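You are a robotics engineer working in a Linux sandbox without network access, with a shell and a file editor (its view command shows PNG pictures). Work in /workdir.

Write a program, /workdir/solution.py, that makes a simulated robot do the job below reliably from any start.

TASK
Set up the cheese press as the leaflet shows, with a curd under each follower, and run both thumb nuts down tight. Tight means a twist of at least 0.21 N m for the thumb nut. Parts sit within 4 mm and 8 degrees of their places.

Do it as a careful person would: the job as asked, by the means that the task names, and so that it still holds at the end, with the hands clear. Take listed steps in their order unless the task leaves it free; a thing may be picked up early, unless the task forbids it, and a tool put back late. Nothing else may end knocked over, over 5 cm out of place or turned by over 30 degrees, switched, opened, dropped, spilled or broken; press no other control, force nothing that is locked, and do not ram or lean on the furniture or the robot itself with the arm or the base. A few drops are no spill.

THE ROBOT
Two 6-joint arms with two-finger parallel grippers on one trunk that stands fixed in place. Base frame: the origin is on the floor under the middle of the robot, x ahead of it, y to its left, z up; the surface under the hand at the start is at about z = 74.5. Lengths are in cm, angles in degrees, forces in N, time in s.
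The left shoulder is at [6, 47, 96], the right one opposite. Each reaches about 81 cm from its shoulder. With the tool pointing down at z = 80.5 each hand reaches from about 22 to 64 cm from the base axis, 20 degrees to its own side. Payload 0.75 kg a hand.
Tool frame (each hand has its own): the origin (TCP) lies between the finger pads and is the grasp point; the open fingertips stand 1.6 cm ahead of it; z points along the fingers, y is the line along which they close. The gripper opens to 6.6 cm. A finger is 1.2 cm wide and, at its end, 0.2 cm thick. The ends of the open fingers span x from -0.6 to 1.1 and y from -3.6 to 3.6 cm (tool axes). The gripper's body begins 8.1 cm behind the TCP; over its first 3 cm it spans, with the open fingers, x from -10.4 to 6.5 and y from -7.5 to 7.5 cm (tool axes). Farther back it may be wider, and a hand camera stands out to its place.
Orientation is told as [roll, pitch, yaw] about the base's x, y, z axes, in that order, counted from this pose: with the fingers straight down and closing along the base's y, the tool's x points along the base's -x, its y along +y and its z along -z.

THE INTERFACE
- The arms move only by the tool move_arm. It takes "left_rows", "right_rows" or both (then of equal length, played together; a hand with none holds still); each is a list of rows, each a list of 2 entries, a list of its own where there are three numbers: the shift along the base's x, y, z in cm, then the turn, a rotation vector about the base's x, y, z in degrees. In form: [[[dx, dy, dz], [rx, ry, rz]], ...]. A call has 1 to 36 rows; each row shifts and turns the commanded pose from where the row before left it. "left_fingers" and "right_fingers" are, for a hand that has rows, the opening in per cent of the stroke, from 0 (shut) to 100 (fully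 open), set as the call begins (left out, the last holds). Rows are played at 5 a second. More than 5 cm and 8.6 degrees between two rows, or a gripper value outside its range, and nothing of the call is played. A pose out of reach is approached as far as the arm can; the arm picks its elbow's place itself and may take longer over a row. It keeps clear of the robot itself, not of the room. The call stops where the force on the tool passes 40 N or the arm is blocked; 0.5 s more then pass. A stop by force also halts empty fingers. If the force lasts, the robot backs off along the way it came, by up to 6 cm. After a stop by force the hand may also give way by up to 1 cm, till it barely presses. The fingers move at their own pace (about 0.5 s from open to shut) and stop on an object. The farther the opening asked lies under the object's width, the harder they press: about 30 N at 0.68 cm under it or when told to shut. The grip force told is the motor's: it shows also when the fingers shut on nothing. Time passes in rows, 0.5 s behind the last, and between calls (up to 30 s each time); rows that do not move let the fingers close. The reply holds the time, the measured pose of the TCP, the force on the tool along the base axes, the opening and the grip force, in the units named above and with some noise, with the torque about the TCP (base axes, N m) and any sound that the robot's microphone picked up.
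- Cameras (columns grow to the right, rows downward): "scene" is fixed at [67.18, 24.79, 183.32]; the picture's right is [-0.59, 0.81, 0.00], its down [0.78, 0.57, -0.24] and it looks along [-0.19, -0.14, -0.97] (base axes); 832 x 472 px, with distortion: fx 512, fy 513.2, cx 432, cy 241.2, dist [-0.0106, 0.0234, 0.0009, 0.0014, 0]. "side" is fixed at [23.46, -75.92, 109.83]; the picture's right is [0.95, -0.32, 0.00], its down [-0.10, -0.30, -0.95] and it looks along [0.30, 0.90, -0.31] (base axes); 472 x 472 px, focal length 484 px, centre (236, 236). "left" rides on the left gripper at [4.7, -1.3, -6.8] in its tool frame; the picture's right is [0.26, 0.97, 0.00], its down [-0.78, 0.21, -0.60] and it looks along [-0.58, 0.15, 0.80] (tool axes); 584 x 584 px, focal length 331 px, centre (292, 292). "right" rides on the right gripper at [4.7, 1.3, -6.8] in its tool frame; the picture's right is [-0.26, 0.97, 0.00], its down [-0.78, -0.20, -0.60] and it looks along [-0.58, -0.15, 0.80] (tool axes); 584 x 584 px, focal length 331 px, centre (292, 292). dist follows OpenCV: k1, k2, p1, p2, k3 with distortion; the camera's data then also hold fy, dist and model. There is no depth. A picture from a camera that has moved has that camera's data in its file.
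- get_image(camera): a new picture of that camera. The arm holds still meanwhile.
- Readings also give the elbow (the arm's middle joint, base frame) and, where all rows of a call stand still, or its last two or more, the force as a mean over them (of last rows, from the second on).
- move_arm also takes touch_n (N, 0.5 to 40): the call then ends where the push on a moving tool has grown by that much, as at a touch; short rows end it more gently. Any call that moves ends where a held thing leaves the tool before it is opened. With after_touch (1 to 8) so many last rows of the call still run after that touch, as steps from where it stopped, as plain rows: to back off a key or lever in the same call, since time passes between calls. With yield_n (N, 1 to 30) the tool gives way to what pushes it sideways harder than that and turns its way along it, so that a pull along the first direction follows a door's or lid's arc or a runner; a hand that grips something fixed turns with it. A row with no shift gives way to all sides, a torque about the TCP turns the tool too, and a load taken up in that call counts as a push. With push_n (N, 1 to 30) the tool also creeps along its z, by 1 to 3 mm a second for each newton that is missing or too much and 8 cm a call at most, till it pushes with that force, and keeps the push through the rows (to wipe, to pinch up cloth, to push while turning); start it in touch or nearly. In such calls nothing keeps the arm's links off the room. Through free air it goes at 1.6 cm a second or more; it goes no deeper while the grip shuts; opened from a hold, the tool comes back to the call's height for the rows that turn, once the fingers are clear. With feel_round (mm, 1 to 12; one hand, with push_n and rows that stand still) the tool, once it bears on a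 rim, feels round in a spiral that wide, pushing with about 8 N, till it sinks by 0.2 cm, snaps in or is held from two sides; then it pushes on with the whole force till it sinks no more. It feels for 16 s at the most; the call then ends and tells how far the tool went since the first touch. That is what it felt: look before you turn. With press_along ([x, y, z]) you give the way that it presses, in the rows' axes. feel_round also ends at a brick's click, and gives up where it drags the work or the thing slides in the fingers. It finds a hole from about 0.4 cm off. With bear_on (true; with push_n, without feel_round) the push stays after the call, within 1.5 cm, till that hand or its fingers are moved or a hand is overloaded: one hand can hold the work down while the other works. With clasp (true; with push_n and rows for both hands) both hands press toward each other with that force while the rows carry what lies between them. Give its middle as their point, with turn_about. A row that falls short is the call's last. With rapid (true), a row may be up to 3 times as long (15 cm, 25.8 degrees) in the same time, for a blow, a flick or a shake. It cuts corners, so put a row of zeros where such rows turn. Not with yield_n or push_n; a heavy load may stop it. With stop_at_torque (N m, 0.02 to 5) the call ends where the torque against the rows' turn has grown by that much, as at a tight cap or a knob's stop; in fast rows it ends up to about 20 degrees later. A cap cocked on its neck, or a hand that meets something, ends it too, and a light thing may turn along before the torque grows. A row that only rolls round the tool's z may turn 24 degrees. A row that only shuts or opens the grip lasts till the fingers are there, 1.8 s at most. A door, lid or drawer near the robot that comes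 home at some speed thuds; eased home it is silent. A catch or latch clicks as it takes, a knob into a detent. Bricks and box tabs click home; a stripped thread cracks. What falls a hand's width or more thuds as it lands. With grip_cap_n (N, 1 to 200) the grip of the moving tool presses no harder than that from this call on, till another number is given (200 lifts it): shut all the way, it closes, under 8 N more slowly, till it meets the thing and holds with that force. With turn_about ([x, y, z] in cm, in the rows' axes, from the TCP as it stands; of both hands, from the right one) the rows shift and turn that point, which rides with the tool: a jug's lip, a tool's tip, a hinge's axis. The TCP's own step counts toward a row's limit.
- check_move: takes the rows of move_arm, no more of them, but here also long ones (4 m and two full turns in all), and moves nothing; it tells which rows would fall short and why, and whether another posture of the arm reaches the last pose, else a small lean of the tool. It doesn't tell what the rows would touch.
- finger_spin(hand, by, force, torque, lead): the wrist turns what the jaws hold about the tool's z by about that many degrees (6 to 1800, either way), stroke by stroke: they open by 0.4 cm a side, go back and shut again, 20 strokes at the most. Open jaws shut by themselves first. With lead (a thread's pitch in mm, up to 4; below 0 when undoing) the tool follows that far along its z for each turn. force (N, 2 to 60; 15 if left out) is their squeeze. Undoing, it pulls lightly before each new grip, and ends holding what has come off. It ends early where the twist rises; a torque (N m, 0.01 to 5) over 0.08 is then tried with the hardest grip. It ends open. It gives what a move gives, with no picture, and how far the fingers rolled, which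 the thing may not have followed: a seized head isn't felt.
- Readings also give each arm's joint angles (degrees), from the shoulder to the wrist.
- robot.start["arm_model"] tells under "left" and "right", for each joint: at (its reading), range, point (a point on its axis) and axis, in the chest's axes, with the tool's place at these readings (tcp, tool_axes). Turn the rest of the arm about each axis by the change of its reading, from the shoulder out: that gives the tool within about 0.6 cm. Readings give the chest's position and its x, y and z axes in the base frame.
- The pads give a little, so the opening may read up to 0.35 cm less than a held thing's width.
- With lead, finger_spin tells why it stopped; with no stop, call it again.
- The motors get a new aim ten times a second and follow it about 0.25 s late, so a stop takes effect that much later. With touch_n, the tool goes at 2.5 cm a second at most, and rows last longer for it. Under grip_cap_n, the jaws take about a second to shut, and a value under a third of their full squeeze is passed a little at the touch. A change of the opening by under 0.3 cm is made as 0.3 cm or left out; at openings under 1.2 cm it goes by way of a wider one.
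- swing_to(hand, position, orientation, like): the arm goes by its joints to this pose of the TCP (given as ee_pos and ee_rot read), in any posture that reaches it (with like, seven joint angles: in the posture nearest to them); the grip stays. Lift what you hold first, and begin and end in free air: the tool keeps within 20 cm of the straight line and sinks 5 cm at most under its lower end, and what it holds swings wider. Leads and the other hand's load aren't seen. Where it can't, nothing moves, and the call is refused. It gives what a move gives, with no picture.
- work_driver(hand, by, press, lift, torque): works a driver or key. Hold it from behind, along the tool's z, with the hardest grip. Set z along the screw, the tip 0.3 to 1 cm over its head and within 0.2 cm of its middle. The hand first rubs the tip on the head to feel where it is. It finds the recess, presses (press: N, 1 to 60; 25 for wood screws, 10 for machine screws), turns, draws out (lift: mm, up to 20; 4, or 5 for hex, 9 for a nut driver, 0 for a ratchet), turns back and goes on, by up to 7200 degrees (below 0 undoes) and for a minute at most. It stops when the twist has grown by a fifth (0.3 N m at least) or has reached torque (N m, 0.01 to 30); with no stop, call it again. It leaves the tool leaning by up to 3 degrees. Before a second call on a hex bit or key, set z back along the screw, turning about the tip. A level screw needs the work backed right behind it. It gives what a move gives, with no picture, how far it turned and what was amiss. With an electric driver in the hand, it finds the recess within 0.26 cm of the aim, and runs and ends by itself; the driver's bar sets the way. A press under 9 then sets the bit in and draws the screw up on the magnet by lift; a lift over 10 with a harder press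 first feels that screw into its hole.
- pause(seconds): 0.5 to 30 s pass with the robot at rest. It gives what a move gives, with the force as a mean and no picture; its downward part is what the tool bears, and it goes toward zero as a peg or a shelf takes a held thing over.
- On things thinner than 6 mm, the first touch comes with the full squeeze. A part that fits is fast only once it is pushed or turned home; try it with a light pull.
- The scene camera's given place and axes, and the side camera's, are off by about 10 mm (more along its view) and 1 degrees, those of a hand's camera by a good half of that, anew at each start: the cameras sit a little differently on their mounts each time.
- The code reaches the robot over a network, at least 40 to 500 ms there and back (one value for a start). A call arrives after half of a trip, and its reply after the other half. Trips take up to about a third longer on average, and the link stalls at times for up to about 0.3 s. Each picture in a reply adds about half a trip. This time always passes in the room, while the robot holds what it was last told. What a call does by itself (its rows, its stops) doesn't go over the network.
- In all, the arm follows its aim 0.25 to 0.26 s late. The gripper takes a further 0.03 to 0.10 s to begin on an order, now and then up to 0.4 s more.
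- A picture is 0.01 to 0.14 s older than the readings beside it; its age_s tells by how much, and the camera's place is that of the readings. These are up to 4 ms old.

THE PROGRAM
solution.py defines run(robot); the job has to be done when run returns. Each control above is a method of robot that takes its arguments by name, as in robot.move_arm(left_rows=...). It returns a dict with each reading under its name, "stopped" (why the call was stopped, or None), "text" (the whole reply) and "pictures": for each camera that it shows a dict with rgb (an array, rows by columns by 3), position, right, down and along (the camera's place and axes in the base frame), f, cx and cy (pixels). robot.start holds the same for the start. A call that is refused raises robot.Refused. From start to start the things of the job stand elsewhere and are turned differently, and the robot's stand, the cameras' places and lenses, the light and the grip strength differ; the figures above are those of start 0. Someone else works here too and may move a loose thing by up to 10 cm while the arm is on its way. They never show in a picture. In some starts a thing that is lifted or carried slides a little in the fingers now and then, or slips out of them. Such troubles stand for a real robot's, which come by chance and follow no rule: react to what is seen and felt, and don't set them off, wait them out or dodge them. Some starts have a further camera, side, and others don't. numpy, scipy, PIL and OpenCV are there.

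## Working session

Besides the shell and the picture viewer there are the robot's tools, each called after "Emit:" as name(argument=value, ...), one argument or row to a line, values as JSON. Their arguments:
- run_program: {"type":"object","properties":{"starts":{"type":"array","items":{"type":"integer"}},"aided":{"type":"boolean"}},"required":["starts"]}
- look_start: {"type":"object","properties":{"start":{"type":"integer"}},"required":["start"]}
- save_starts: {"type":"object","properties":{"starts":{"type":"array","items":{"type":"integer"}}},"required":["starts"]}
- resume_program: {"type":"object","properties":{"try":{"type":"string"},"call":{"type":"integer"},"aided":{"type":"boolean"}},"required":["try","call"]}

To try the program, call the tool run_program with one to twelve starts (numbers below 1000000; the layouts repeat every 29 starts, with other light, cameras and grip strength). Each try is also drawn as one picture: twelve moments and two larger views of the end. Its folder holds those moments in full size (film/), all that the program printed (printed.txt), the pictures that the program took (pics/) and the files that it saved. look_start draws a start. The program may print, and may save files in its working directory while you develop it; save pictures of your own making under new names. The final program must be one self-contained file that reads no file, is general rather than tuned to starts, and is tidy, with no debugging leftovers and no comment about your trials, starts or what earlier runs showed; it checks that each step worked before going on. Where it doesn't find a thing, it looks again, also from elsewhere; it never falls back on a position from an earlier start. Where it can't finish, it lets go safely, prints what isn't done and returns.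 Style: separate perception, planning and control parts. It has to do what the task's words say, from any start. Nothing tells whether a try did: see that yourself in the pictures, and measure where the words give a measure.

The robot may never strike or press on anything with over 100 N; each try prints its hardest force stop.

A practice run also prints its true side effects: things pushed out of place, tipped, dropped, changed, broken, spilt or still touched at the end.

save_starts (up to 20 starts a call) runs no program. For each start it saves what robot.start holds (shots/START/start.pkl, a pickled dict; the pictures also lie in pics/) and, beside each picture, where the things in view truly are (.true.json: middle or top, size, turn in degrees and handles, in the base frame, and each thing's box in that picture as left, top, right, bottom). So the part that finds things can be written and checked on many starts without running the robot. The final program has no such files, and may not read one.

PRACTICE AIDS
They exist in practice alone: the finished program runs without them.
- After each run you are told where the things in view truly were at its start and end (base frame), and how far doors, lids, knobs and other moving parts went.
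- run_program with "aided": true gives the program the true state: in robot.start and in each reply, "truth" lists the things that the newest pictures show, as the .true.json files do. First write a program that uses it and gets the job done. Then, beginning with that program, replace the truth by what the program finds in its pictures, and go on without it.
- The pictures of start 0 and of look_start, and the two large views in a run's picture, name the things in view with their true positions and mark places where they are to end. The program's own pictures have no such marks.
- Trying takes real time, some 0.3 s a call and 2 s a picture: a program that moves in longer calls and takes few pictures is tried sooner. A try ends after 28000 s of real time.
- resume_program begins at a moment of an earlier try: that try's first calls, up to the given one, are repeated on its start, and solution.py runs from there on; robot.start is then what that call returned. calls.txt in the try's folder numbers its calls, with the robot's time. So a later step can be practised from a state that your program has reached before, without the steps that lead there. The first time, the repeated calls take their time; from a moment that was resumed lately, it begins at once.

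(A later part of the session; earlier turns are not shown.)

View /workdir/v/m0.png

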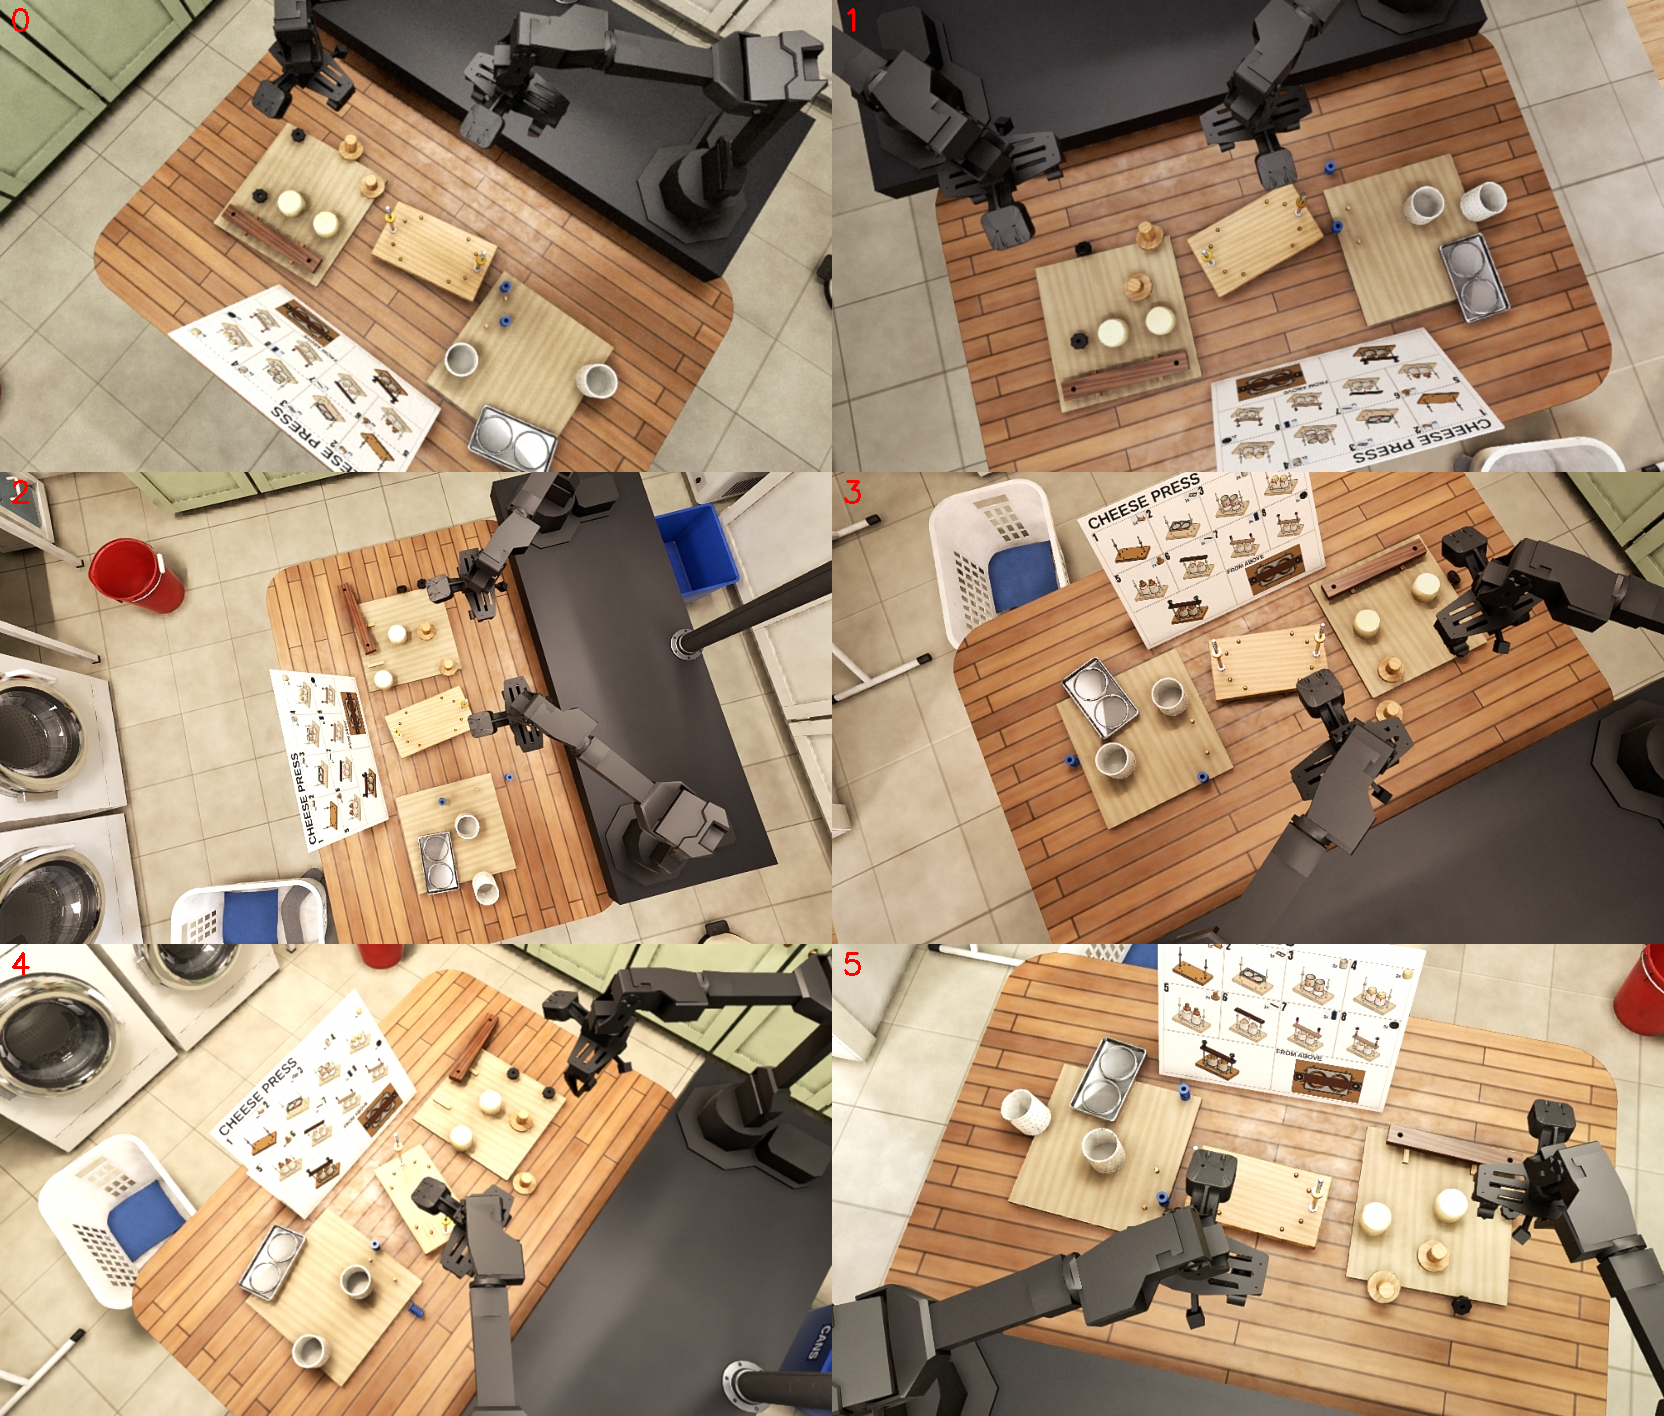

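```bash
cd /workdir; cat > tr.py <<'E'
import json,glob
def truth(s):
    out=[];
    for c in ('scene','side','left','right'):
        try: d=json.load(open(f'/workdir/shots/{s}/pics/000_{c}.true.json'))
        except FileNotFoundError: continue
        for t in d['things']:
            if not any(o['name']==t['name'] and o['centre']==t['centre'] for o in out): out.append(t)
    return out
E
python3 -c "
from tr import *
import collections
by=collections.defaultdict(list)
for s in range(29):
    for t in truth(s): by[t['name']].append((s,t))
for n,l in by.items():
    print('==',n,len(l),set(tuple(t['size']) for s,t in l))
    print('; '.join(f\"{s}:{t['centre'][0]:.0f},{t['centre'][1]:.0f},{t['centre'][2]} y{t['yaw']:.0f}\"+(f\" T{t['tilt']}\" if t['tilt'] else '') for s,t in l))
"
```

```text
== cheese press base 29 {(23.5, 13.0, 17.6)}
0:45,11,83.3 y101; 1:45,5,83.3 y-76; 2:52,2,83.3 y-172; 3:56,5,83.3 y72; 4:51,6,83.3 y-21; 5:49,6,83.3 y87; 6:51,-5,83.3 y-15; 7:53,-5,83.3 y38; 8:52,11,83.3 y176; 9:54,9,83.3 y2; 10:53,14,83.3 y-154; 11:44,4,83.3 y125; 12:48,5,83.3 y61; 13:45,7,83.3 y33; 14:44,15,83.3 y-18; 15:44,-3,83.3 y-12; 16:50,12,83.3 y81; 17:54,1,83.3 y176; 18:53,6,83.3 y-93; 19:45,-0,83.3 y6; 20:45,2,83.3 y10; 21:47,7,83.3 y36; 22:56,0,83.3 y-90; 23:50,9,83.3 y-87; 24:48,4,83.3 y30; 25:55,8,83.3 y168; 26:48,8,83.3 y-50; 27:52,9,83.3 y0; 28:52,0,83.3 y-1
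== whey pan 29 {(15.6, 9.0, 1.6)}
0:67,46,76.3 y103; 1:64,43,76.3 y1; 2:60,40,76.3 y-95; 3:64,39,76.3 y-168; 4:68,37,76.2 y104 T8; 5:65,38,76.3 y172; 6:61,24,76.3 y-88; 7:66,19,76.3 y-83; 8:65,40,76.3 y-11; 9:70,41,76.3 y10; 10:66,46,76.3 y40; 11:60,31,76.3 y-179; 12:61,34,76.3 y-90; 13:68,40,76.2 y-80 T9; 14:61,40,76.3 y72; 15:60,24,76.3 y-3; 16:62,40,76.3 y-90; 17:69,36,76.2 y27 T6; 18:65,38,76.3 y77; 19:64,36,76.3 y156; 20:61,34,76.3 y-90; 21:64,38,76.3 y83; 22:71,31,76.3 y148; 23:65,46,76.3 y-95; 24:61,34,76.3 y-90; 25:61,34,76.3 y-90; 26:66,42,76.3 y-40; 27:61,39,76.3 y-88; 28:66,36,76.3 y-101
== cheese mold 58 {(6.2, 6.2, 6.0)}
0:48,52,78.5 y-107; 0:60,29,78.5 y-52; 1:51,49,78.2 y93 T16; 1:49,38,78.5 y-109; 2:49,50,78.1 y-158 T13; 2:50,32,78.5 y-90; 3:50,40,78.5 y89; 3:57,26,78.5 y-46; 4:48,46,78.5 y121; 4:50,30,78.5 y176; 5:55,50,78.2 y80 T15; 5:51,34,78.5 y-28; 6:47,32,78.5 y67; 6:50,23,78.5 y-88; 7:58,39,78.1 y-2 T15; 7:54,26,78.5 y-103; 8:50,42,78.5 y-91; 8:63,25,78.5 y-104; 9:54,41,78.5 y56; 9:55,32,78.5 y-89; 10:48,59,78.2 y-113 T16; 10:50,42,78.5 y-91; 11:59,47,78.5 y-116; 11:49,46,78.5 y-142; 12:49,41,78.5 y-69; 12:48,33,78.5 y94; 13:64,24,78.5 y7; 13:55,41,78.5 y123; 14:61,57,78.5 y159; 14:48,46,78.5 y94; 15:49,39,78.3 y21 T18; 15:60,37,78.5 y80; 16:55,53,78.5 y81; 16:49,42,78.5 y-133; 17:48,47,78.5 y-31; 17:48,30,78.5 y175; 18:49,42,78.5 y-88; 18:49,32,78.5 y-88; 19:58,50,78.0 y-147 T12; 19:48,37,78.5 y-38; 20:54,50,78.1 y-99 T13; 20:50,38,78.5 y-1; 21:50,48,78.5 y-66; 21:50,33,78.5 y-91; 22:56,37,78.5 y-93; 22:53,28,78.5 y23; 23:49,52,78.5 y-176; 23:52,35,78.5 y-10; 24:50,46,78.5 y125; 24:49,36,78.5 y-178; 25:57,47,78.5 y175; 25:48,39,78.5 y-80; 26:48,45,78.5 y-85; 26:50,35,78.5 y-90; 27:50,52,78.5 y-98; 27:48,39,78.5 y101; 28:52,41,78.5 y-92; 28:48,26,78.5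 y-161
== cheese curd 58 {(5.3, 5.3, 4.0)}
0:54,-10,77.5 y-85; 0:55,-19,77.5 y-85; 1:55,-17,77.5 y-93; 1:55,-26,77.5 y-93; 2:62,-12,77.5 y129; 2:56,-24,77.5 y-90; 3:54,-16,77.5 y115; 3:55,-31,77.5 y97; 4:53,-11,77.5 y120; 4:53,-23,77.5 y-137; 5:49,-14,77.5 y-49; 5:54,-26,77.5 y165; 6:50,-47,77.5 y-159; 6:54,-34,77.5 y-110; 7:60,-24,77.5 y12; 7:62,-34,77.5 y-145; 8:54,-14,77.5 y-175; 8:55,-23,77.5 y125; 9:64,-12,77.5 y156; 9:60,-25,77.5 y-91; 10:56,-6,77.5 y-90; 10:55,-16,77.5 y-128; 11:50,-15,77.5 y-52; 11:53,-23,77.5 y-163; 12:56,-16,77.5 y-94; 12:55,-26,77.5 y-94; 13:64,-10,77.3 y-142 T25; 13:54,-26,77.5 y116; 14:56,-5,77.5 y-89; 14:56,-14,77.5 y-89; 15:56,-26,77.5 y-90; 15:54,-39,77.5 y18; 16:55,-12,77.5 y-91; 16:55,-21,77.5 y-91; 17:51,-19,77.5 y30; 17:57,-39,77.2 y168 T22; 18:56,-16,77.5 y-90; 18:56,-24,77.5 y-90; 19:55,-16,77.5 y-89; 19:55,-24,77.5 y-89; 20:56,-16,77.5 y-90; 20:56,-24,77.5 y-90; 21:53,-11,77.5 y-25; 21:56,-24,77.5 y-90; 22:61,-18,77.5 y-131; 22:60,-30,77.5 y-90; 23:53,-10,77.5 y141; 23:56,-20,77.5 y-90; 24:50,-36,77.5 y102; 24:56,-24,77.5 y-90; 25:56,-16,77.5 y-90; 25:56,-24,77.5 y-90; 26:52,-14,77.5 y175; 26:56,-24,77.5 y-90; 27:56,-10,77.5 y-90; 27:54,-22,77.5 y26; 28:53,-24,77.5 y8; 28:50,-38,77.5 y-40
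== follower 58 {(5.5, 5.5, 4.5)}
0:37,-18,77.3 y173 T15; 0:41,-8,77.7 y-61; 1:38,-15,77.5 y165 T23; 1:48,-20,77.7 y-83; 2:44,-12,77.7 y63; 2:47,-24,77.7 y154; 3:43,-17,77.7 y-89; 3:35,-12,76.7 y-124; 4:44,-24,77.7 y178; 4:35,-12,76.7 y-22; 5:38,-17,77.5 y-25 T20; 5:45,-25,77.7 y-88; 6:45,-32,77.7 y90; 6:37,-28,77.3 y-4 T13; 7:40,-23,76.7 y99; 7:47,-34,77.7 y133; 8:37,-16,77.3 y-137 T13; 8:45,-24,77.7 y-92; 9:47,-26,77.7 y139; 9:42,-13,77.3 y102 T13; 10:35,-12,76.7 y135; 10:46,-15,77.7 y-90; 11:38,-14,77.5 y-134 T20; 11:36,-26,76.7 y3; 12:44,-17,77.7 y-3; 12:36,-21,76.7 y78; 13:48,-15,77.7 y-7; 13:37,-25,77.3 y-24 T14; 14:48,-6,77.7 y14; 14:38,-9,77.3 y13 T14; 15:41,-26,77.7 y170; 15:46,-36,77.7 y-2; 16:47,-11,77.7 y33; 16:37,-9,77.2 y-29 T12; 17:37,-13,77.3 y-136 T13; 17:36,-24,76.7 y-105; 18:46,-12,77.7 y137; 18:35,-15,76.7 y-118; 19:41,-14,77.7 y-77; 19:42,-22,77.7 y-38; 20:46,-21,77.7 y-57; 20:37,-18,77.2 y-44 T12; 21:46,-16,77.7 y-90; 21:44,-23,77.7 y7; 22:46,-17,77.7 y-93; 22:40,-27,76.7 y-17; 23:35,-16,76.7 y-50; 23:46,-20,77.7 y-90; 24:47,-13,77.7 y-71; 24:36,-20,76.7 y129; 25:48,-11,77.7 y-1; 25:36,-18,76.7 y-92; 26:36,-17,76.7 y-7; 26:44,-18,77.7 y-173; 27:35,-13,76.7 y-148; 27:46,-13,77.7 y-174; 28:44,-27,77.7 y69; 28:35,-27,76.7 y-55
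== press bar 29 {(23.5, 3.4, 1.6)}
0:63,-18,77.1 y-85; 1:63,-26,77.1 y-93; 2:66,-33,76.8 y99 T7; 3:64,-24,77.1 y-90; 4:66,-35,76.5 y101 T6; 5:65,-26,77.1 y88; 6:63,-31,77.1 y93; 7:69,-34,77.1 y-90; 8:64,-24,77.1 y-92; 9:69,-34,76.8 y85 T7; 10:69,-21,76.6 y-129 T20; 11:62,-21,77.1 y-92; 12:50,-31,76.7 y176 T2; 13:69,-28,76.6 y57 T24; 14:64,-13,77.1 y-89; 15:64,-34,77.1 y-90; 16:64,-26,77.1 y-100; 17:64,-24,77.1 y-90; 18:64,-24,77.1 y-90; 19:64,-24,77.1 y-89; 20:64,-24,77.1 y-90; 21:64,-24,77.1 y-90; 22:69,-29,77.1 y-90; 23:68,-24,76.4 y-67 T6; 24:64,-24,77.1 y-90; 25:64,-24,77.1 y-90; 26:68,-32,76.0 y-90 T27; 27:64,-19,77.1 y-90; 28:62,-28,77.1 y-86
== press spring 58 {(2.0, 2.0, 3.0)}
0:48,32,77.0 y86; 0:43,28,77.0 y-178; 1:48,21,77.0 y-150; 1:36,23,76.0 y160; 2:55,25,77.0 y129; 2:35,23,76.0 y135; 3:55,49,76.0 y52; 3:40,27,77.0 y8; 4:52,21,77.0 y12; 4:37,26,75.4 y95 T90; 5:65,24,77.0 y138; 5:45,22,77.0 y-9; 6:63,35,77.0 y57; 6:43,18,77.0 y-89; 7:64,35,77.0 y109; 7:50,14,77.0 y173; 8:48,21,77.0 y-172; 8:41,27,77.0 y78; 9:63,32,77.0 y-62; 9:48,20,77.0 y100; 10:48,35,77.0 y-93; 10:41,31,77.0 y-53; 11:48,29,77.0 y21; 11:37,21,76.0 y-177; 12:69,35,76.0 y58; 12:36,23,76.0 y168; 13:57,29,77.0 y128; 13:41,26,77.0 y105; 14:52,54,77.0 y-64; 14:45,28,75.4 y-2 T90; 15:52,14,77.0 y-90; 15:36,10,76.0 y115; 16:60,28,77.0 y83; 16:37,29,76.0 y-81; 17:52,39,77.0 y147; 17:36,24,76.0 y-100; 18:66,23,77.0 y-161; 18:42,23,77.0 y-88; 19:55,23,77.0 y88; 19:44,28,77.0 y-87; 20:67,22,77.0 y162; 20:36,19,76.0 y-158; 21:49,25,77.0 y124; 21:37,27,76.0 y161; 22:52,16,77.0 y-94; 22:49,12,75.4 y168 T90; 23:62,23,75.4 y4 T90; 23:45,33,77.0 y-177; 24:60,50,75.4 y3 T90; 24:37,28,76.0 y49; 25:65,24,77.0 y-100; 25:38,25,76.0 y51; 26:49,25,77.0 y-27; 26:45,24,77.0 y40; 27:52,23,75.4 y-175 T90; 27:43,23,75.4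 y3 T90; 28:61,23,77.0 y-154; 28:47,17,77.0 y36
== thumb nut 58 {(3.2, 3.2, 1.6)}
0:58,-26,76.3 y131; 0:42,-29,76.3 y155; 1:54,-33,76.3 y-146; 1:38,-28,75.7 y-91 T32; 2:51,-38,75.8 y-179 T43; 2:44,-39,75.5 y23 T15; 3:55,-38,75.8 y70 T42; 3:40,-31,76.3 y145; 4:54,-34,76.3 y93; 4:43,-35,76.3 y94; 5:56,-36,76.3 y-31; 5:38,-30,75.7 y-94 T38; 6:57,-42,76.3 y21; 6:38,-39,75.3 y-119; 7:55,-48,75.8 y109 T44; 7:52,-43,76.3 y-90; 8:52,-38,75.8 y142 T44; 8:38,-32,75.7 y118 T38; 9:59,-34,76.3 y-91; 9:45,-38,76.3 y-48; 10:56,-28,76.3 y165; 10:41,-21,76.3 y-171; 11:56,-36,76.3 y-44; 11:47,-36,76.3 y98; 12:54,-38,76.3 y-122; 12:44,-38,75.8 y140 T45; 13:52,-32,76.3 y-111; 13:46,-36,76.3 y-10; 14:52,-26,76.3 y-39; 14:44,-28,75.8 y-168 T46; 15:59,-49,75.7 y-48 T39; 15:38,-46,75.3 y-25; 16:56,-33,76.3 y152; 16:48,-24,76.3 y-96; 17:47,-26,76.3 y74; 17:46,-37,76.3 y143; 18:69,-32,75.5 y83 T14; 18:43,-33,76.3 y103; 19:54,-31,76.3 y113; 19:39,-34,75.8 y-125 T43; 20:59,-38,75.9 y-9 T51; 20:39,-34,75.8 y101 T42; 21:50,-39,75.5 y-171 T14; 21:41,-30,76.3 y-164; 22:57,-39,76.3 y-71; 22:53,-31,76.3 y-45; 23:52,-33,75.8 y-110 T44; 23:47,-34,75.3 y166; 24:50,-25,76.3 y-173; 24:37,-27,75.3 y21; 25:56,-33,76.3 y-90; 25:42,-35,76.3 y-19; 26:53,-31,76.3 y84; 26:48,-37,76.3 y-162; 27:57,-30,76.3 y88; 27:48,-30,76.3 y50; 28:59,-40,76.3 y-175; 28:41,-43,76.3 y-116
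== second cheese press parts board 29 {(27.0, 28.0, 1.8)}
0:53,-19,75.4 y-85; 1:53,-25,75.4 y-93; 2:54,-24,75.4 y-90; 3:54,-24,75.4 y-90; 4:53,-23,75.4 y-89; 5:53,-24,75.4 y-88; 6:54,-34,75.4 y-90; 7:58,-34,75.4 y-90; 8:53,-24,75.4 y-92; 9:58,-25,75.4 y-91; 10:54,-15,75.4 y-90; 11:54,-24,75.4 y-90; 12:53,-25,75.4 y-94; 13:54,-24,75.4 y-90; 14:54,-13,75.4 y-89; 15:54,-34,75.4 y-90; 16:53,-20,75.4 y-91; 17:54,-24,75.4 y-90; 18:54,-24,75.4 y-90; 19:53,-24,75.4 y-89; 20:54,-24,75.4 y-90; 21:54,-24,75.4 y-90; 22:58,-29,75.4 y-90; 23:54,-19,75.4 y-90; 24:54,-24,75.4 y-90; 25:54,-24,75.4 y-90; 26:54,-24,75.4 y-90; 27:54,-19,75.4 y-90; 28:52,-29,75.4 y-86
== first cheese press parts board 20 {(27.0, 28.0, 2.3)}
1:54,34,75.6 y-90; 2:54,34,75.6 y-90; 4:54,34,75.6 y-90; 6:54,24,75.6 y-88; 8:53,34,75.6 y-91; 9:59,34,75.6 y-89; 11:54,34,75.6 y-90; 12:54,34,75.6 y-90; 13:53,35,75.6 y-90; 14:54,44,75.6 y-90; 15:54,24,75.6 y-90; 16:54,40,75.6 y-90; 18:53,34,75.6 y-88; 19:53,34,75.6 y-88; 21:54,34,75.6 y-91; 23:54,39,75.6 y-90; 24:54,34,75.6 y-90; 26:54,37,75.6 y-90; 27:54,39,75.6 y-88; 28:54,30,75.6 y-91
== cheese press leaflet 3 {(42.0, 19.3, 26.5)}
8:80,4,87.8 y-91; 18:80,5,87.8 y-91; 27:80,9,87.8 y-89
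```

Emit:
look_start(
  start=5,
)

```text
time: 0.0
left_ee_pos: [27.75, 8.69, 108.04]
left_ee_rot: [0.7, 0.3, 0.0]
left_contact_force: [-0.5, -0.5, 0.0]
left_moment: [0.03, 0.02, -0.03]
left_width: 6.6
left_finger_force: 0.1
left_joint angles: [60.4, 17.6, 0.0, 62.3, 0.0, 100.8, 60.4]
left_elbow: [13.29, 34.17, 122.78]
right_ee_pos: [46.59, -29.3, 99.06]
right_ee_rot: [-0.2, 0.6, 0.0]
right_contact_force: [-0.5, 0.8, 0.1]
right_moment: [0.0, -0.04, 0.01]
right_width: 6.6
right_finger_force: 0.1
right_joint angles: [23.6, 17.6, 0.0, 79.7, 0.1, 83.4, 23.5]
right_elbow: [19.5, -41.09, 122.8]
chest position: [0.0, 0.01, 95.99]
chest axes: [[1.0, 0.0, 0.0], [0.0, 1.0, 0.0], [0.0, 0.0, 1.0]]
pictures: runs/003_start5/pics/000_scene.png, runs/003_start5/pics/000_right.png, runs/003_start5/pics/000_left.png, runs/003_start5/pics/000_side.png
```

View /workdir/v/m1.png

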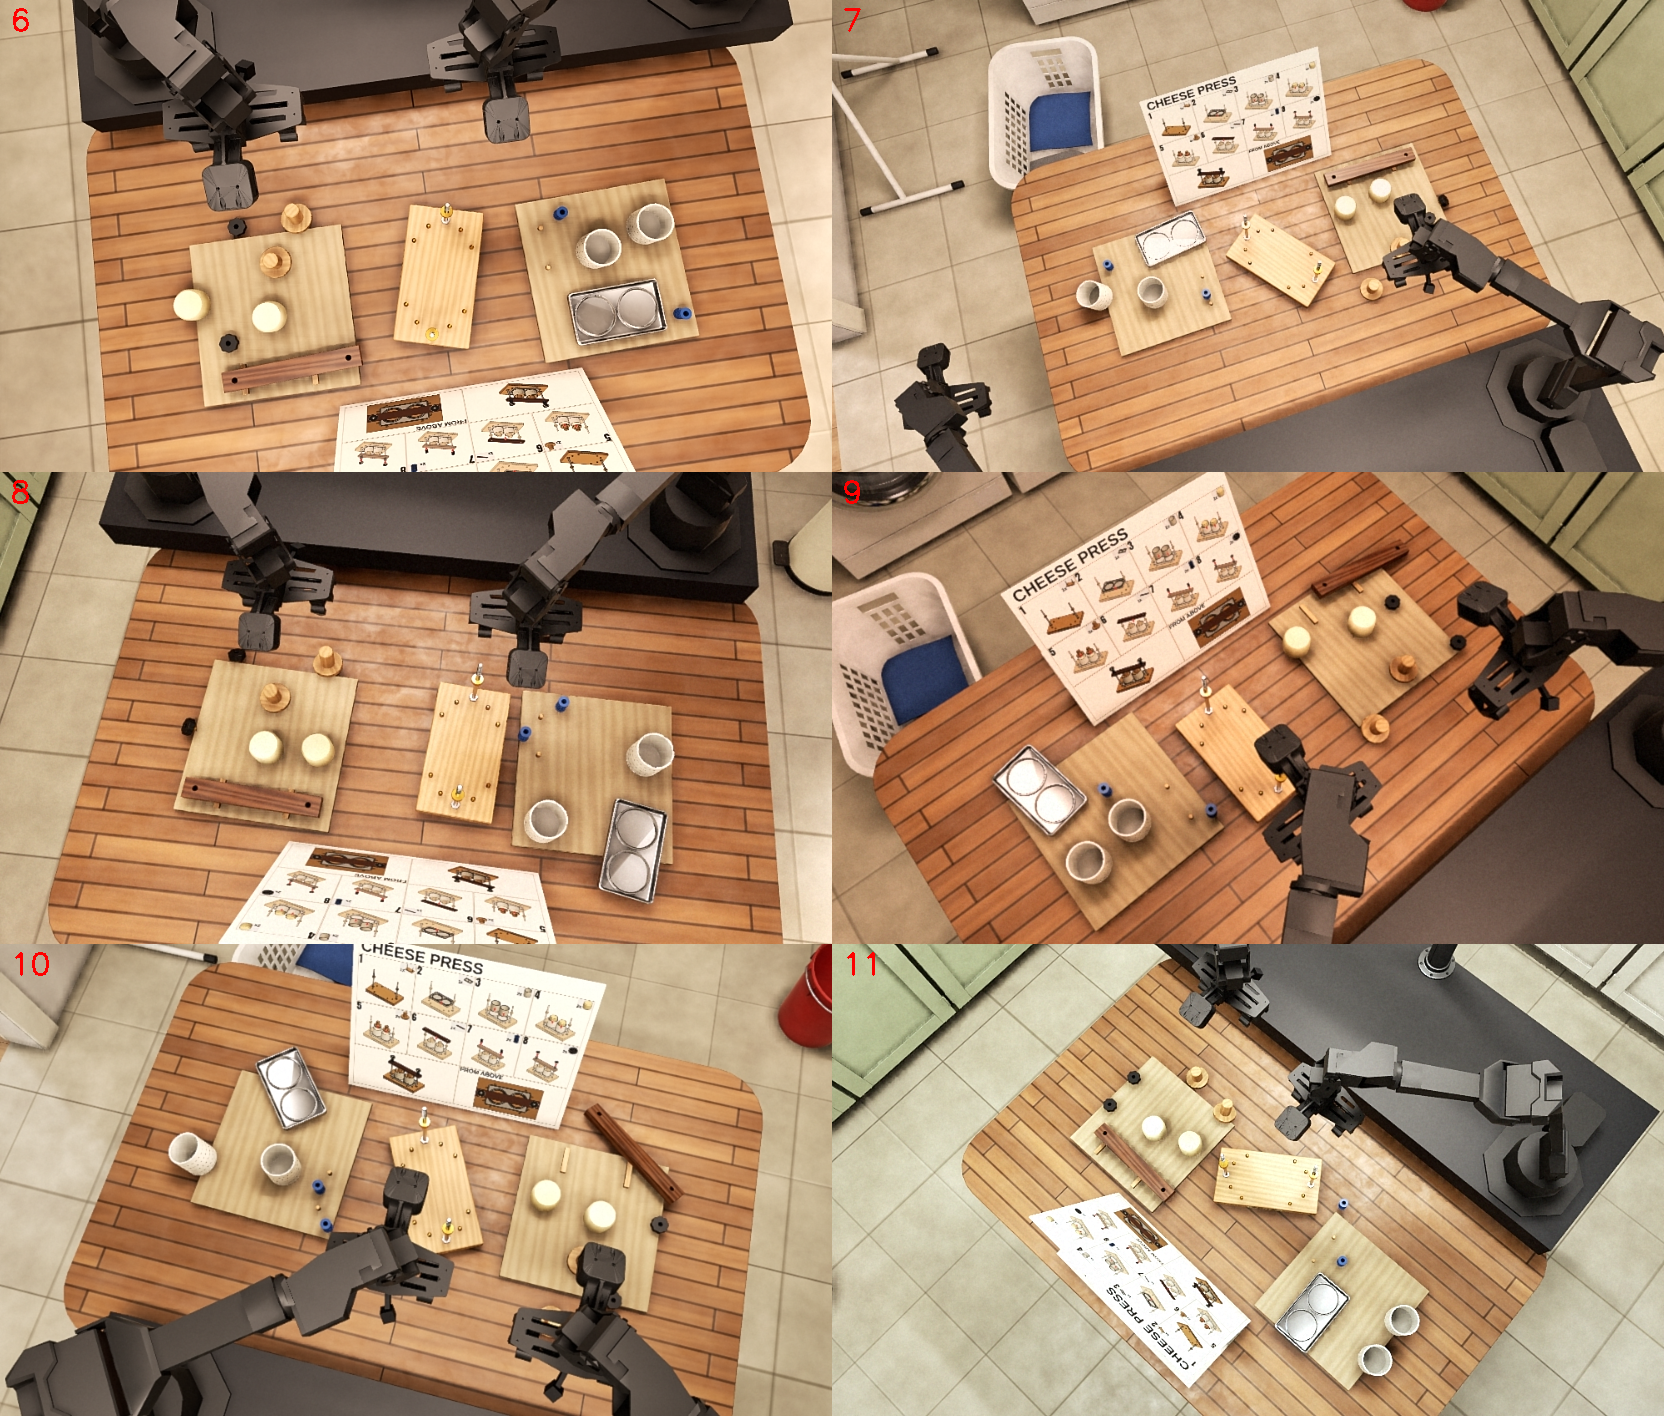

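View /workdir/v/m2.png

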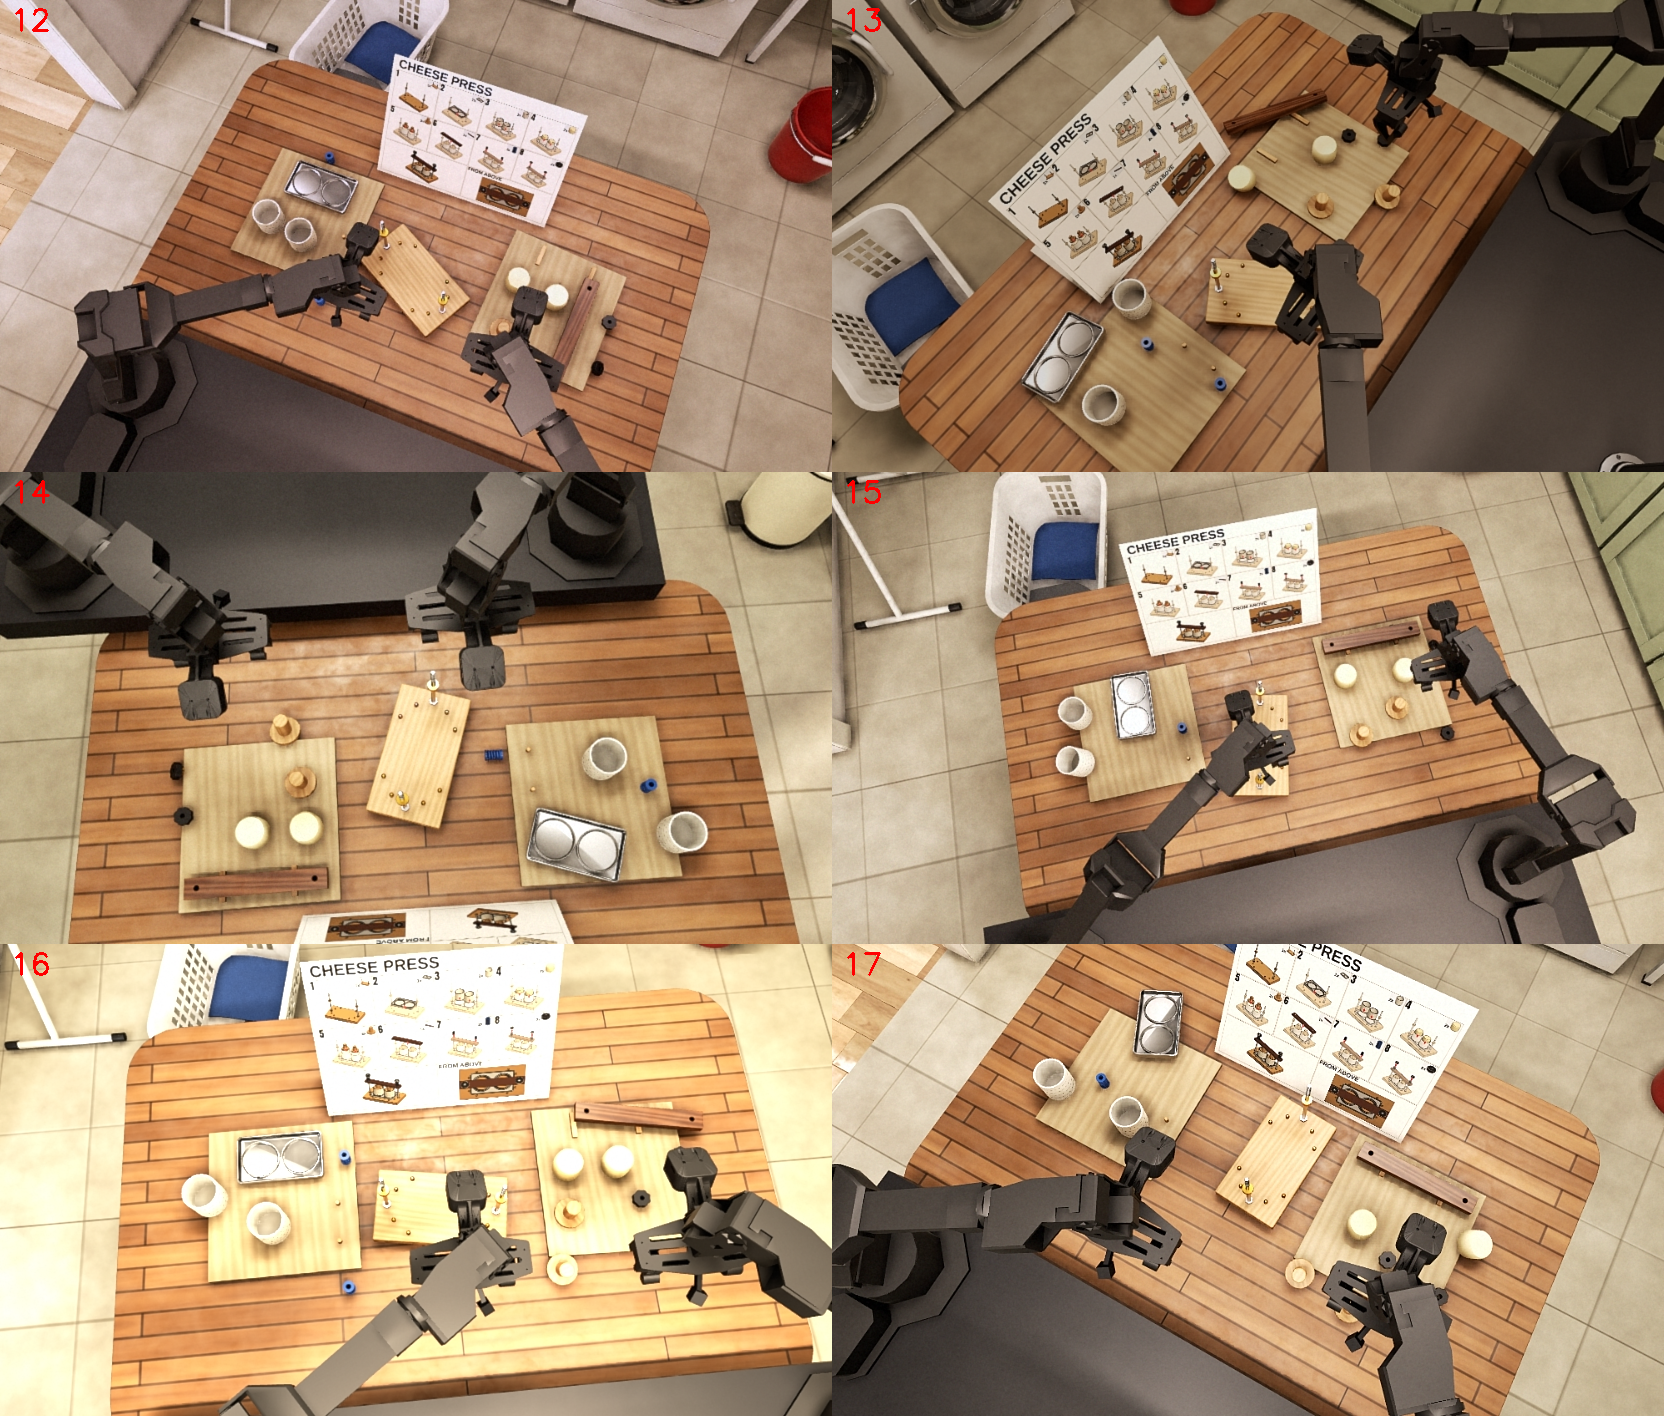

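View /workdir/v/m3.png

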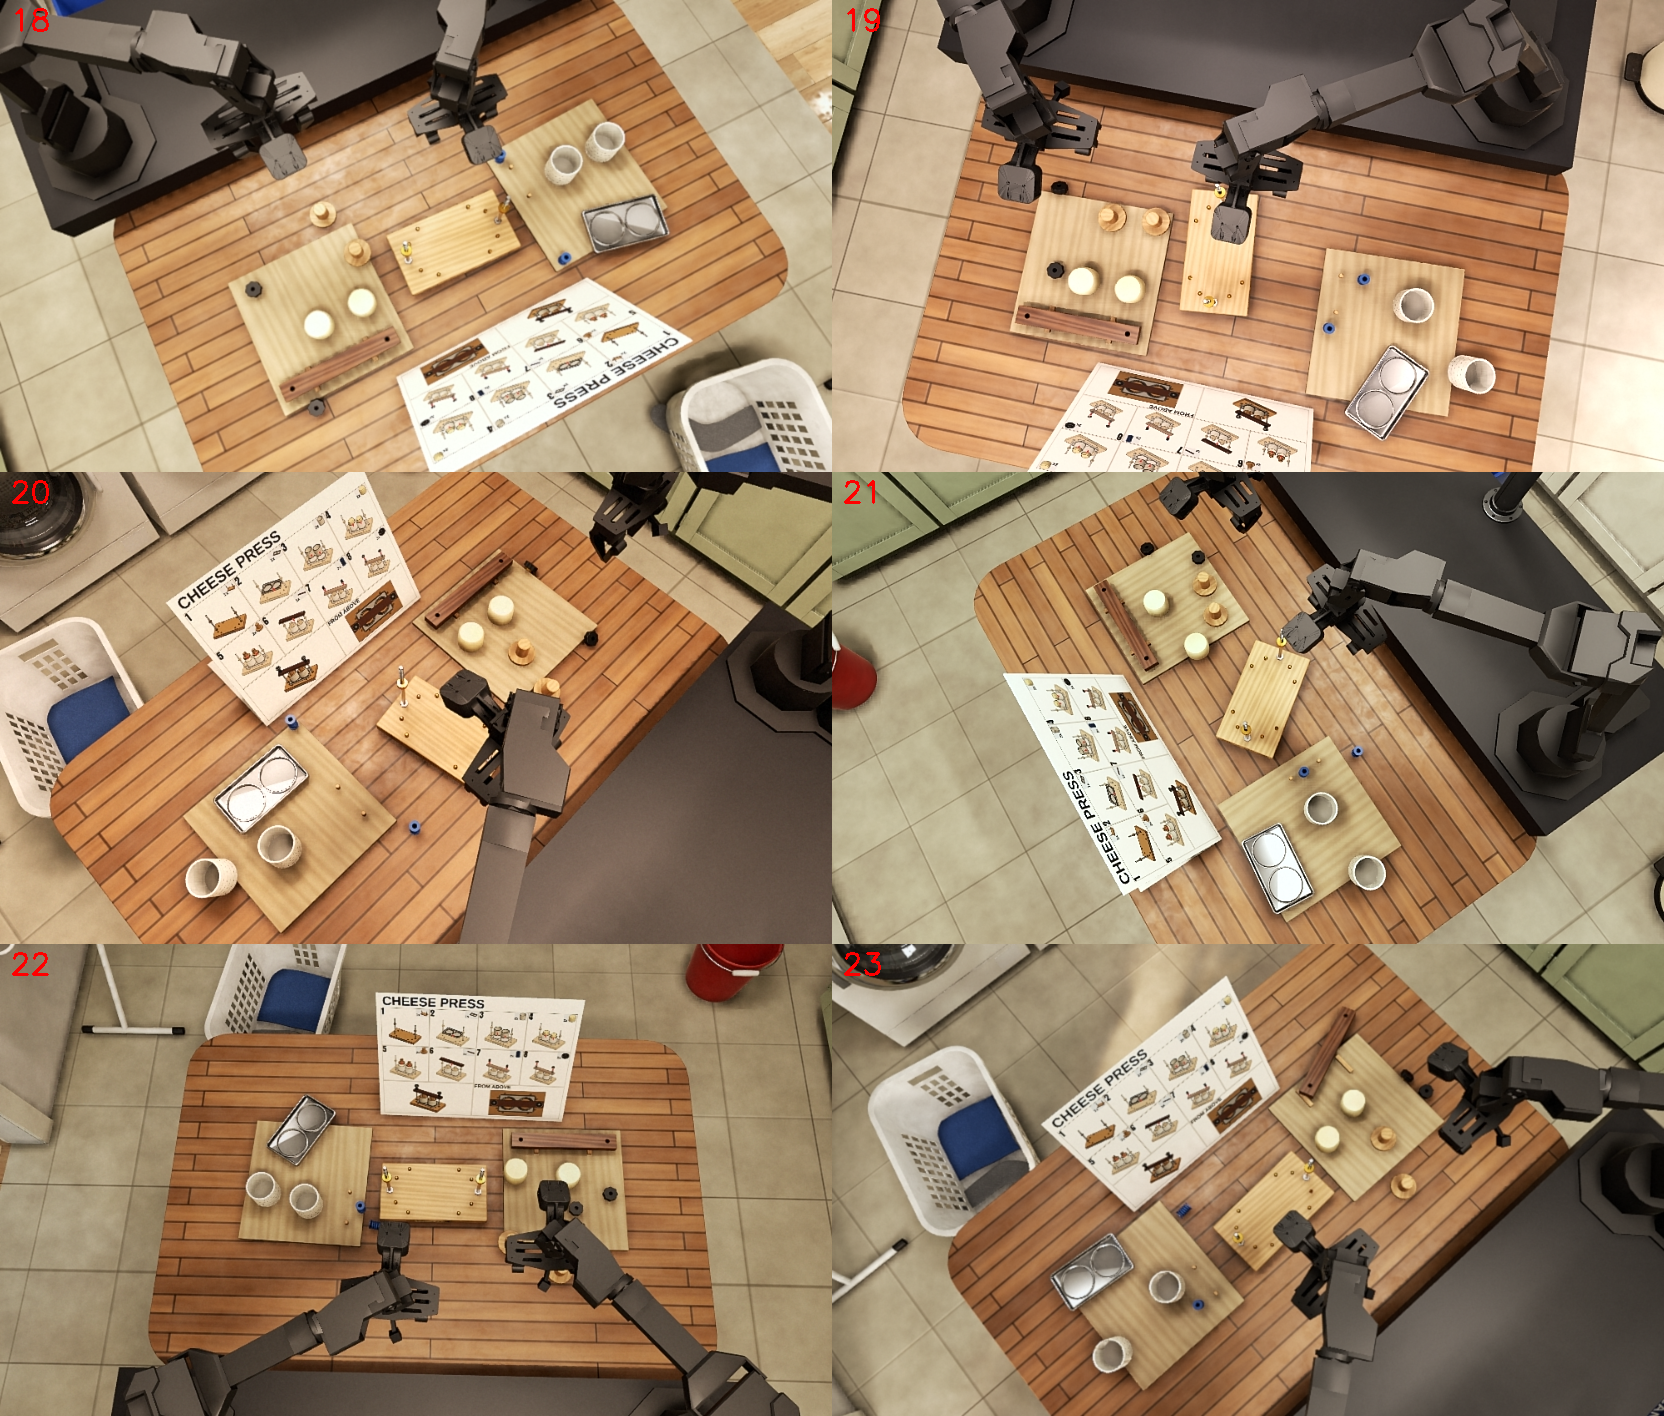

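View /workdir/v/m4.png

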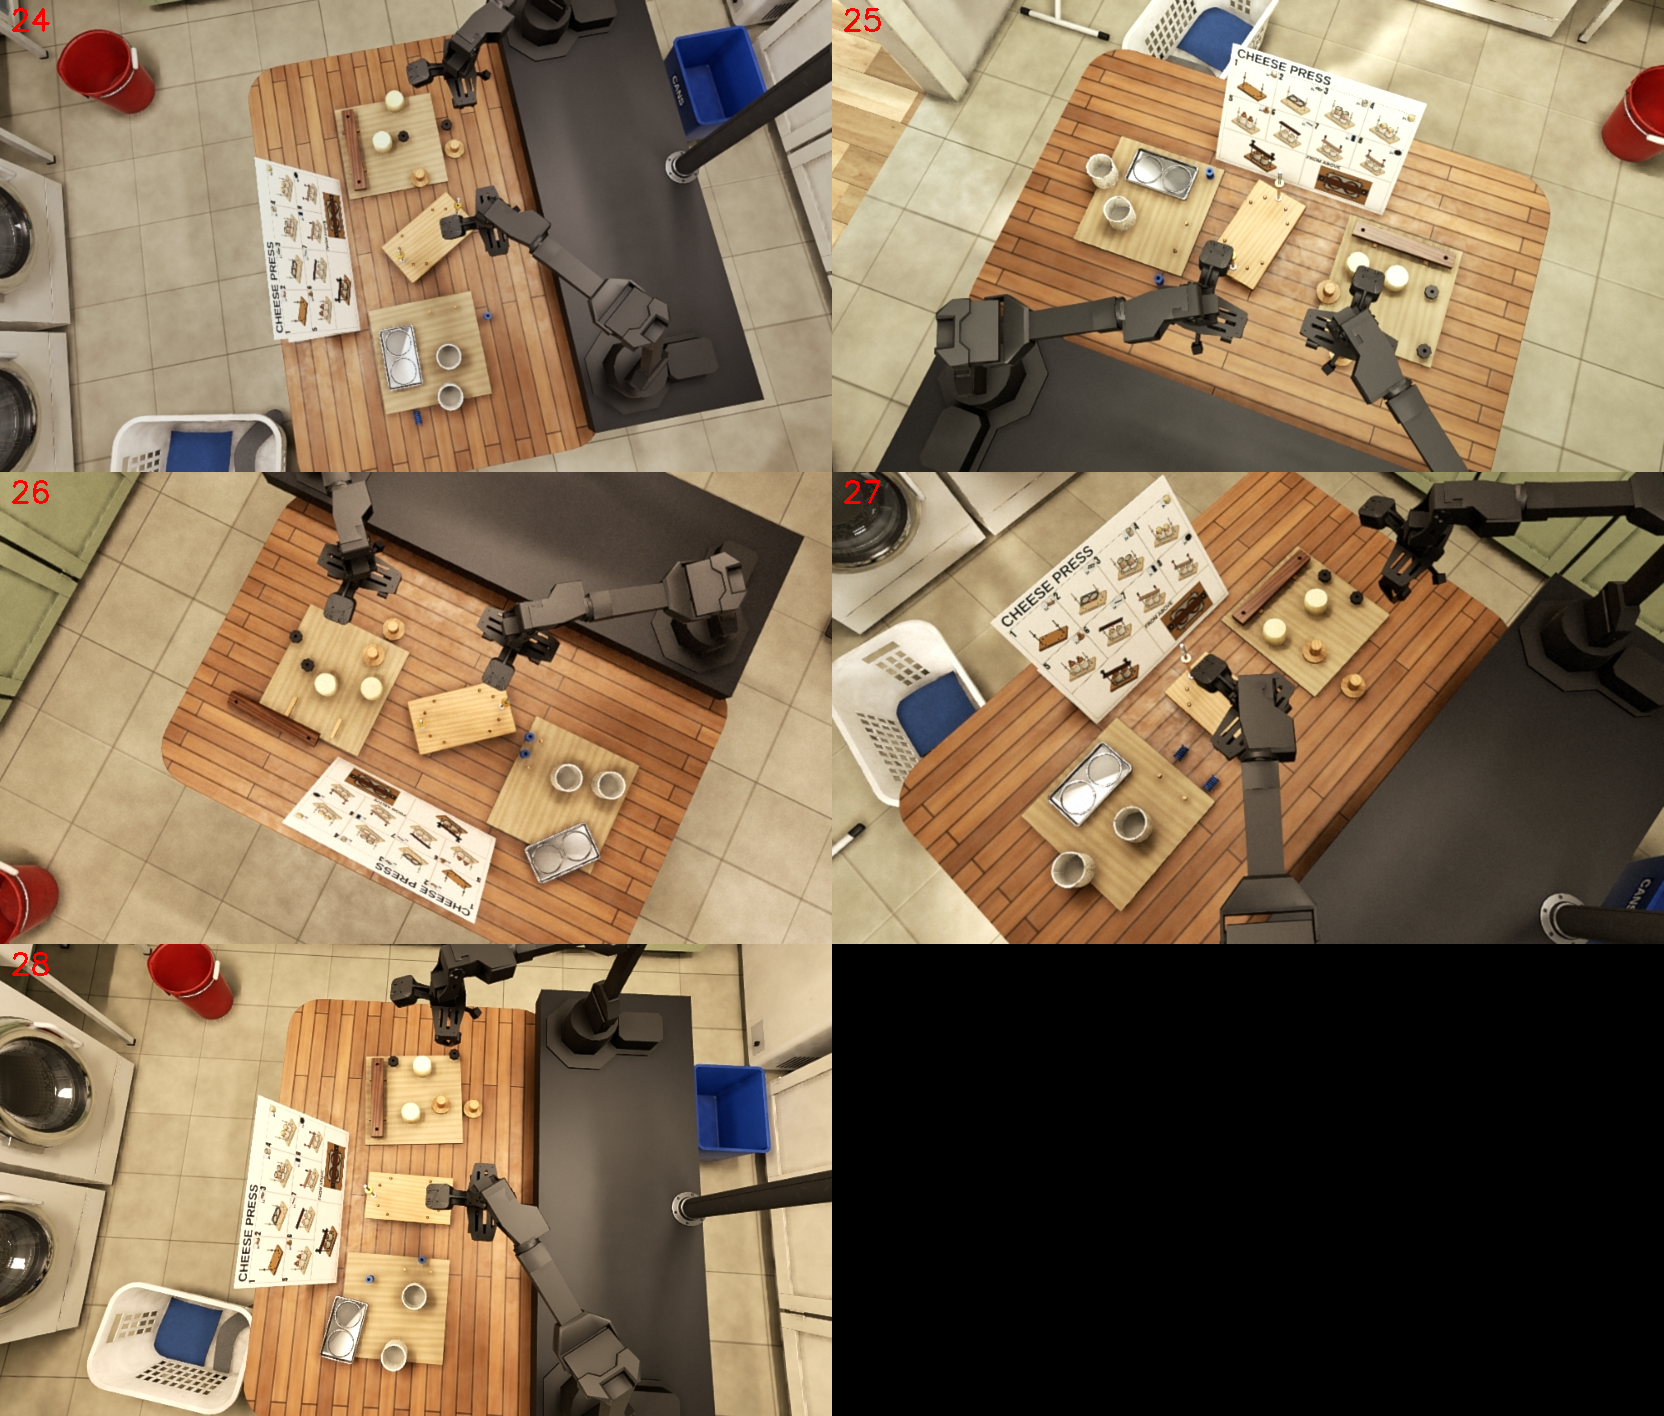

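```bash
cd /workdir; cat > solution.py <<'E'
import numpy as np, pickle, time
from scipy.spatial.transform import Rotation as Rot
R0=np.diag([-1.,1,-1])
def rpy(r): return Rot.from_euler('xyz',r,degrees=True).as_matrix()@R0
class Arm:
    def __init__(s,robot,h):
        s.r=robot; s.h=h; s.p=np.array(robot.start[h+'_ee_pos']); s.R=rpy(robot.start[h+'_ee_rot'])
    def go(s,p,R,step=4,**k):
        p=np.array(p,float); d=p-s.p; rv=Rot.from_matrix(R@s.R.T).as_rotvec(degrees=True)
        n=int(max(1,np.ceil(np.linalg.norm(d)/step),np.ceil(np.linalg.norm(rv)/8)))
        rows=[[list(d/n),list(rv/n)]]*n
        o=s.r.move_arm(**{s.h+'_rows':rows},**k); s.p=p; s.R=R
        print(s.h,'cmd',p,'got',o[s.h+'_ee_pos'],o[s.h+'_ee_rot'],o['stopped'],o['time'],list(o['pictures']), o[s.h+'_contact_force'])
        return o
def run(robot):
    L=Arm(robot,'left'); R=Arm(robot,'right')
    print([m for m in dir(robot) if not m.startswith('_')])
    o=L.go([45,15,108],rpy([0,0,0])); print(o['text'])
    o=robot.get_image(camera='left'); print(o['text'], o.keys())
    for y in (18,8,-2):
        L.go([63,y,103],rpy([0,-25,0])); robot.get_image(camera='left')
    for y in (-2,8,18):
        L.go([66,y,97],rpy([0,-35,0])); robot.get_image(camera='left')
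    L.go([45,12,100],rpy([0,0,0])); robot.get_image(camera='left')
    L.go([40,12,96],rpy([0,0,0])); robot.get_image(camera='left')
    L.go([45,30,96],rpy([0,0,0])); robot.get_image(camera='left')
    L.go([43,30,84],rpy([0,0,0])); robot.get_image(camera='left')
    L.go([48,50,90],rpy([0,0,0])); robot.get_image(camera='left')
    L.go([64,45,88],rpy([0,0,0])); robot.get_image(camera='left')
    R.go([38,-14,88],rpy([0,0,0])); robot.get_image(camera='right')
    R.go([40,-29,82],rpy([0,0,0])); robot.get_image(camera='right')
    R.go([56,-20,88],rpy([0,0,0])); robot.get_image(camera='right')
    print(robot.check_move(left_rows=[[[20,0,0],[0,0,0]]]))
E
```

```text
(no output)
```

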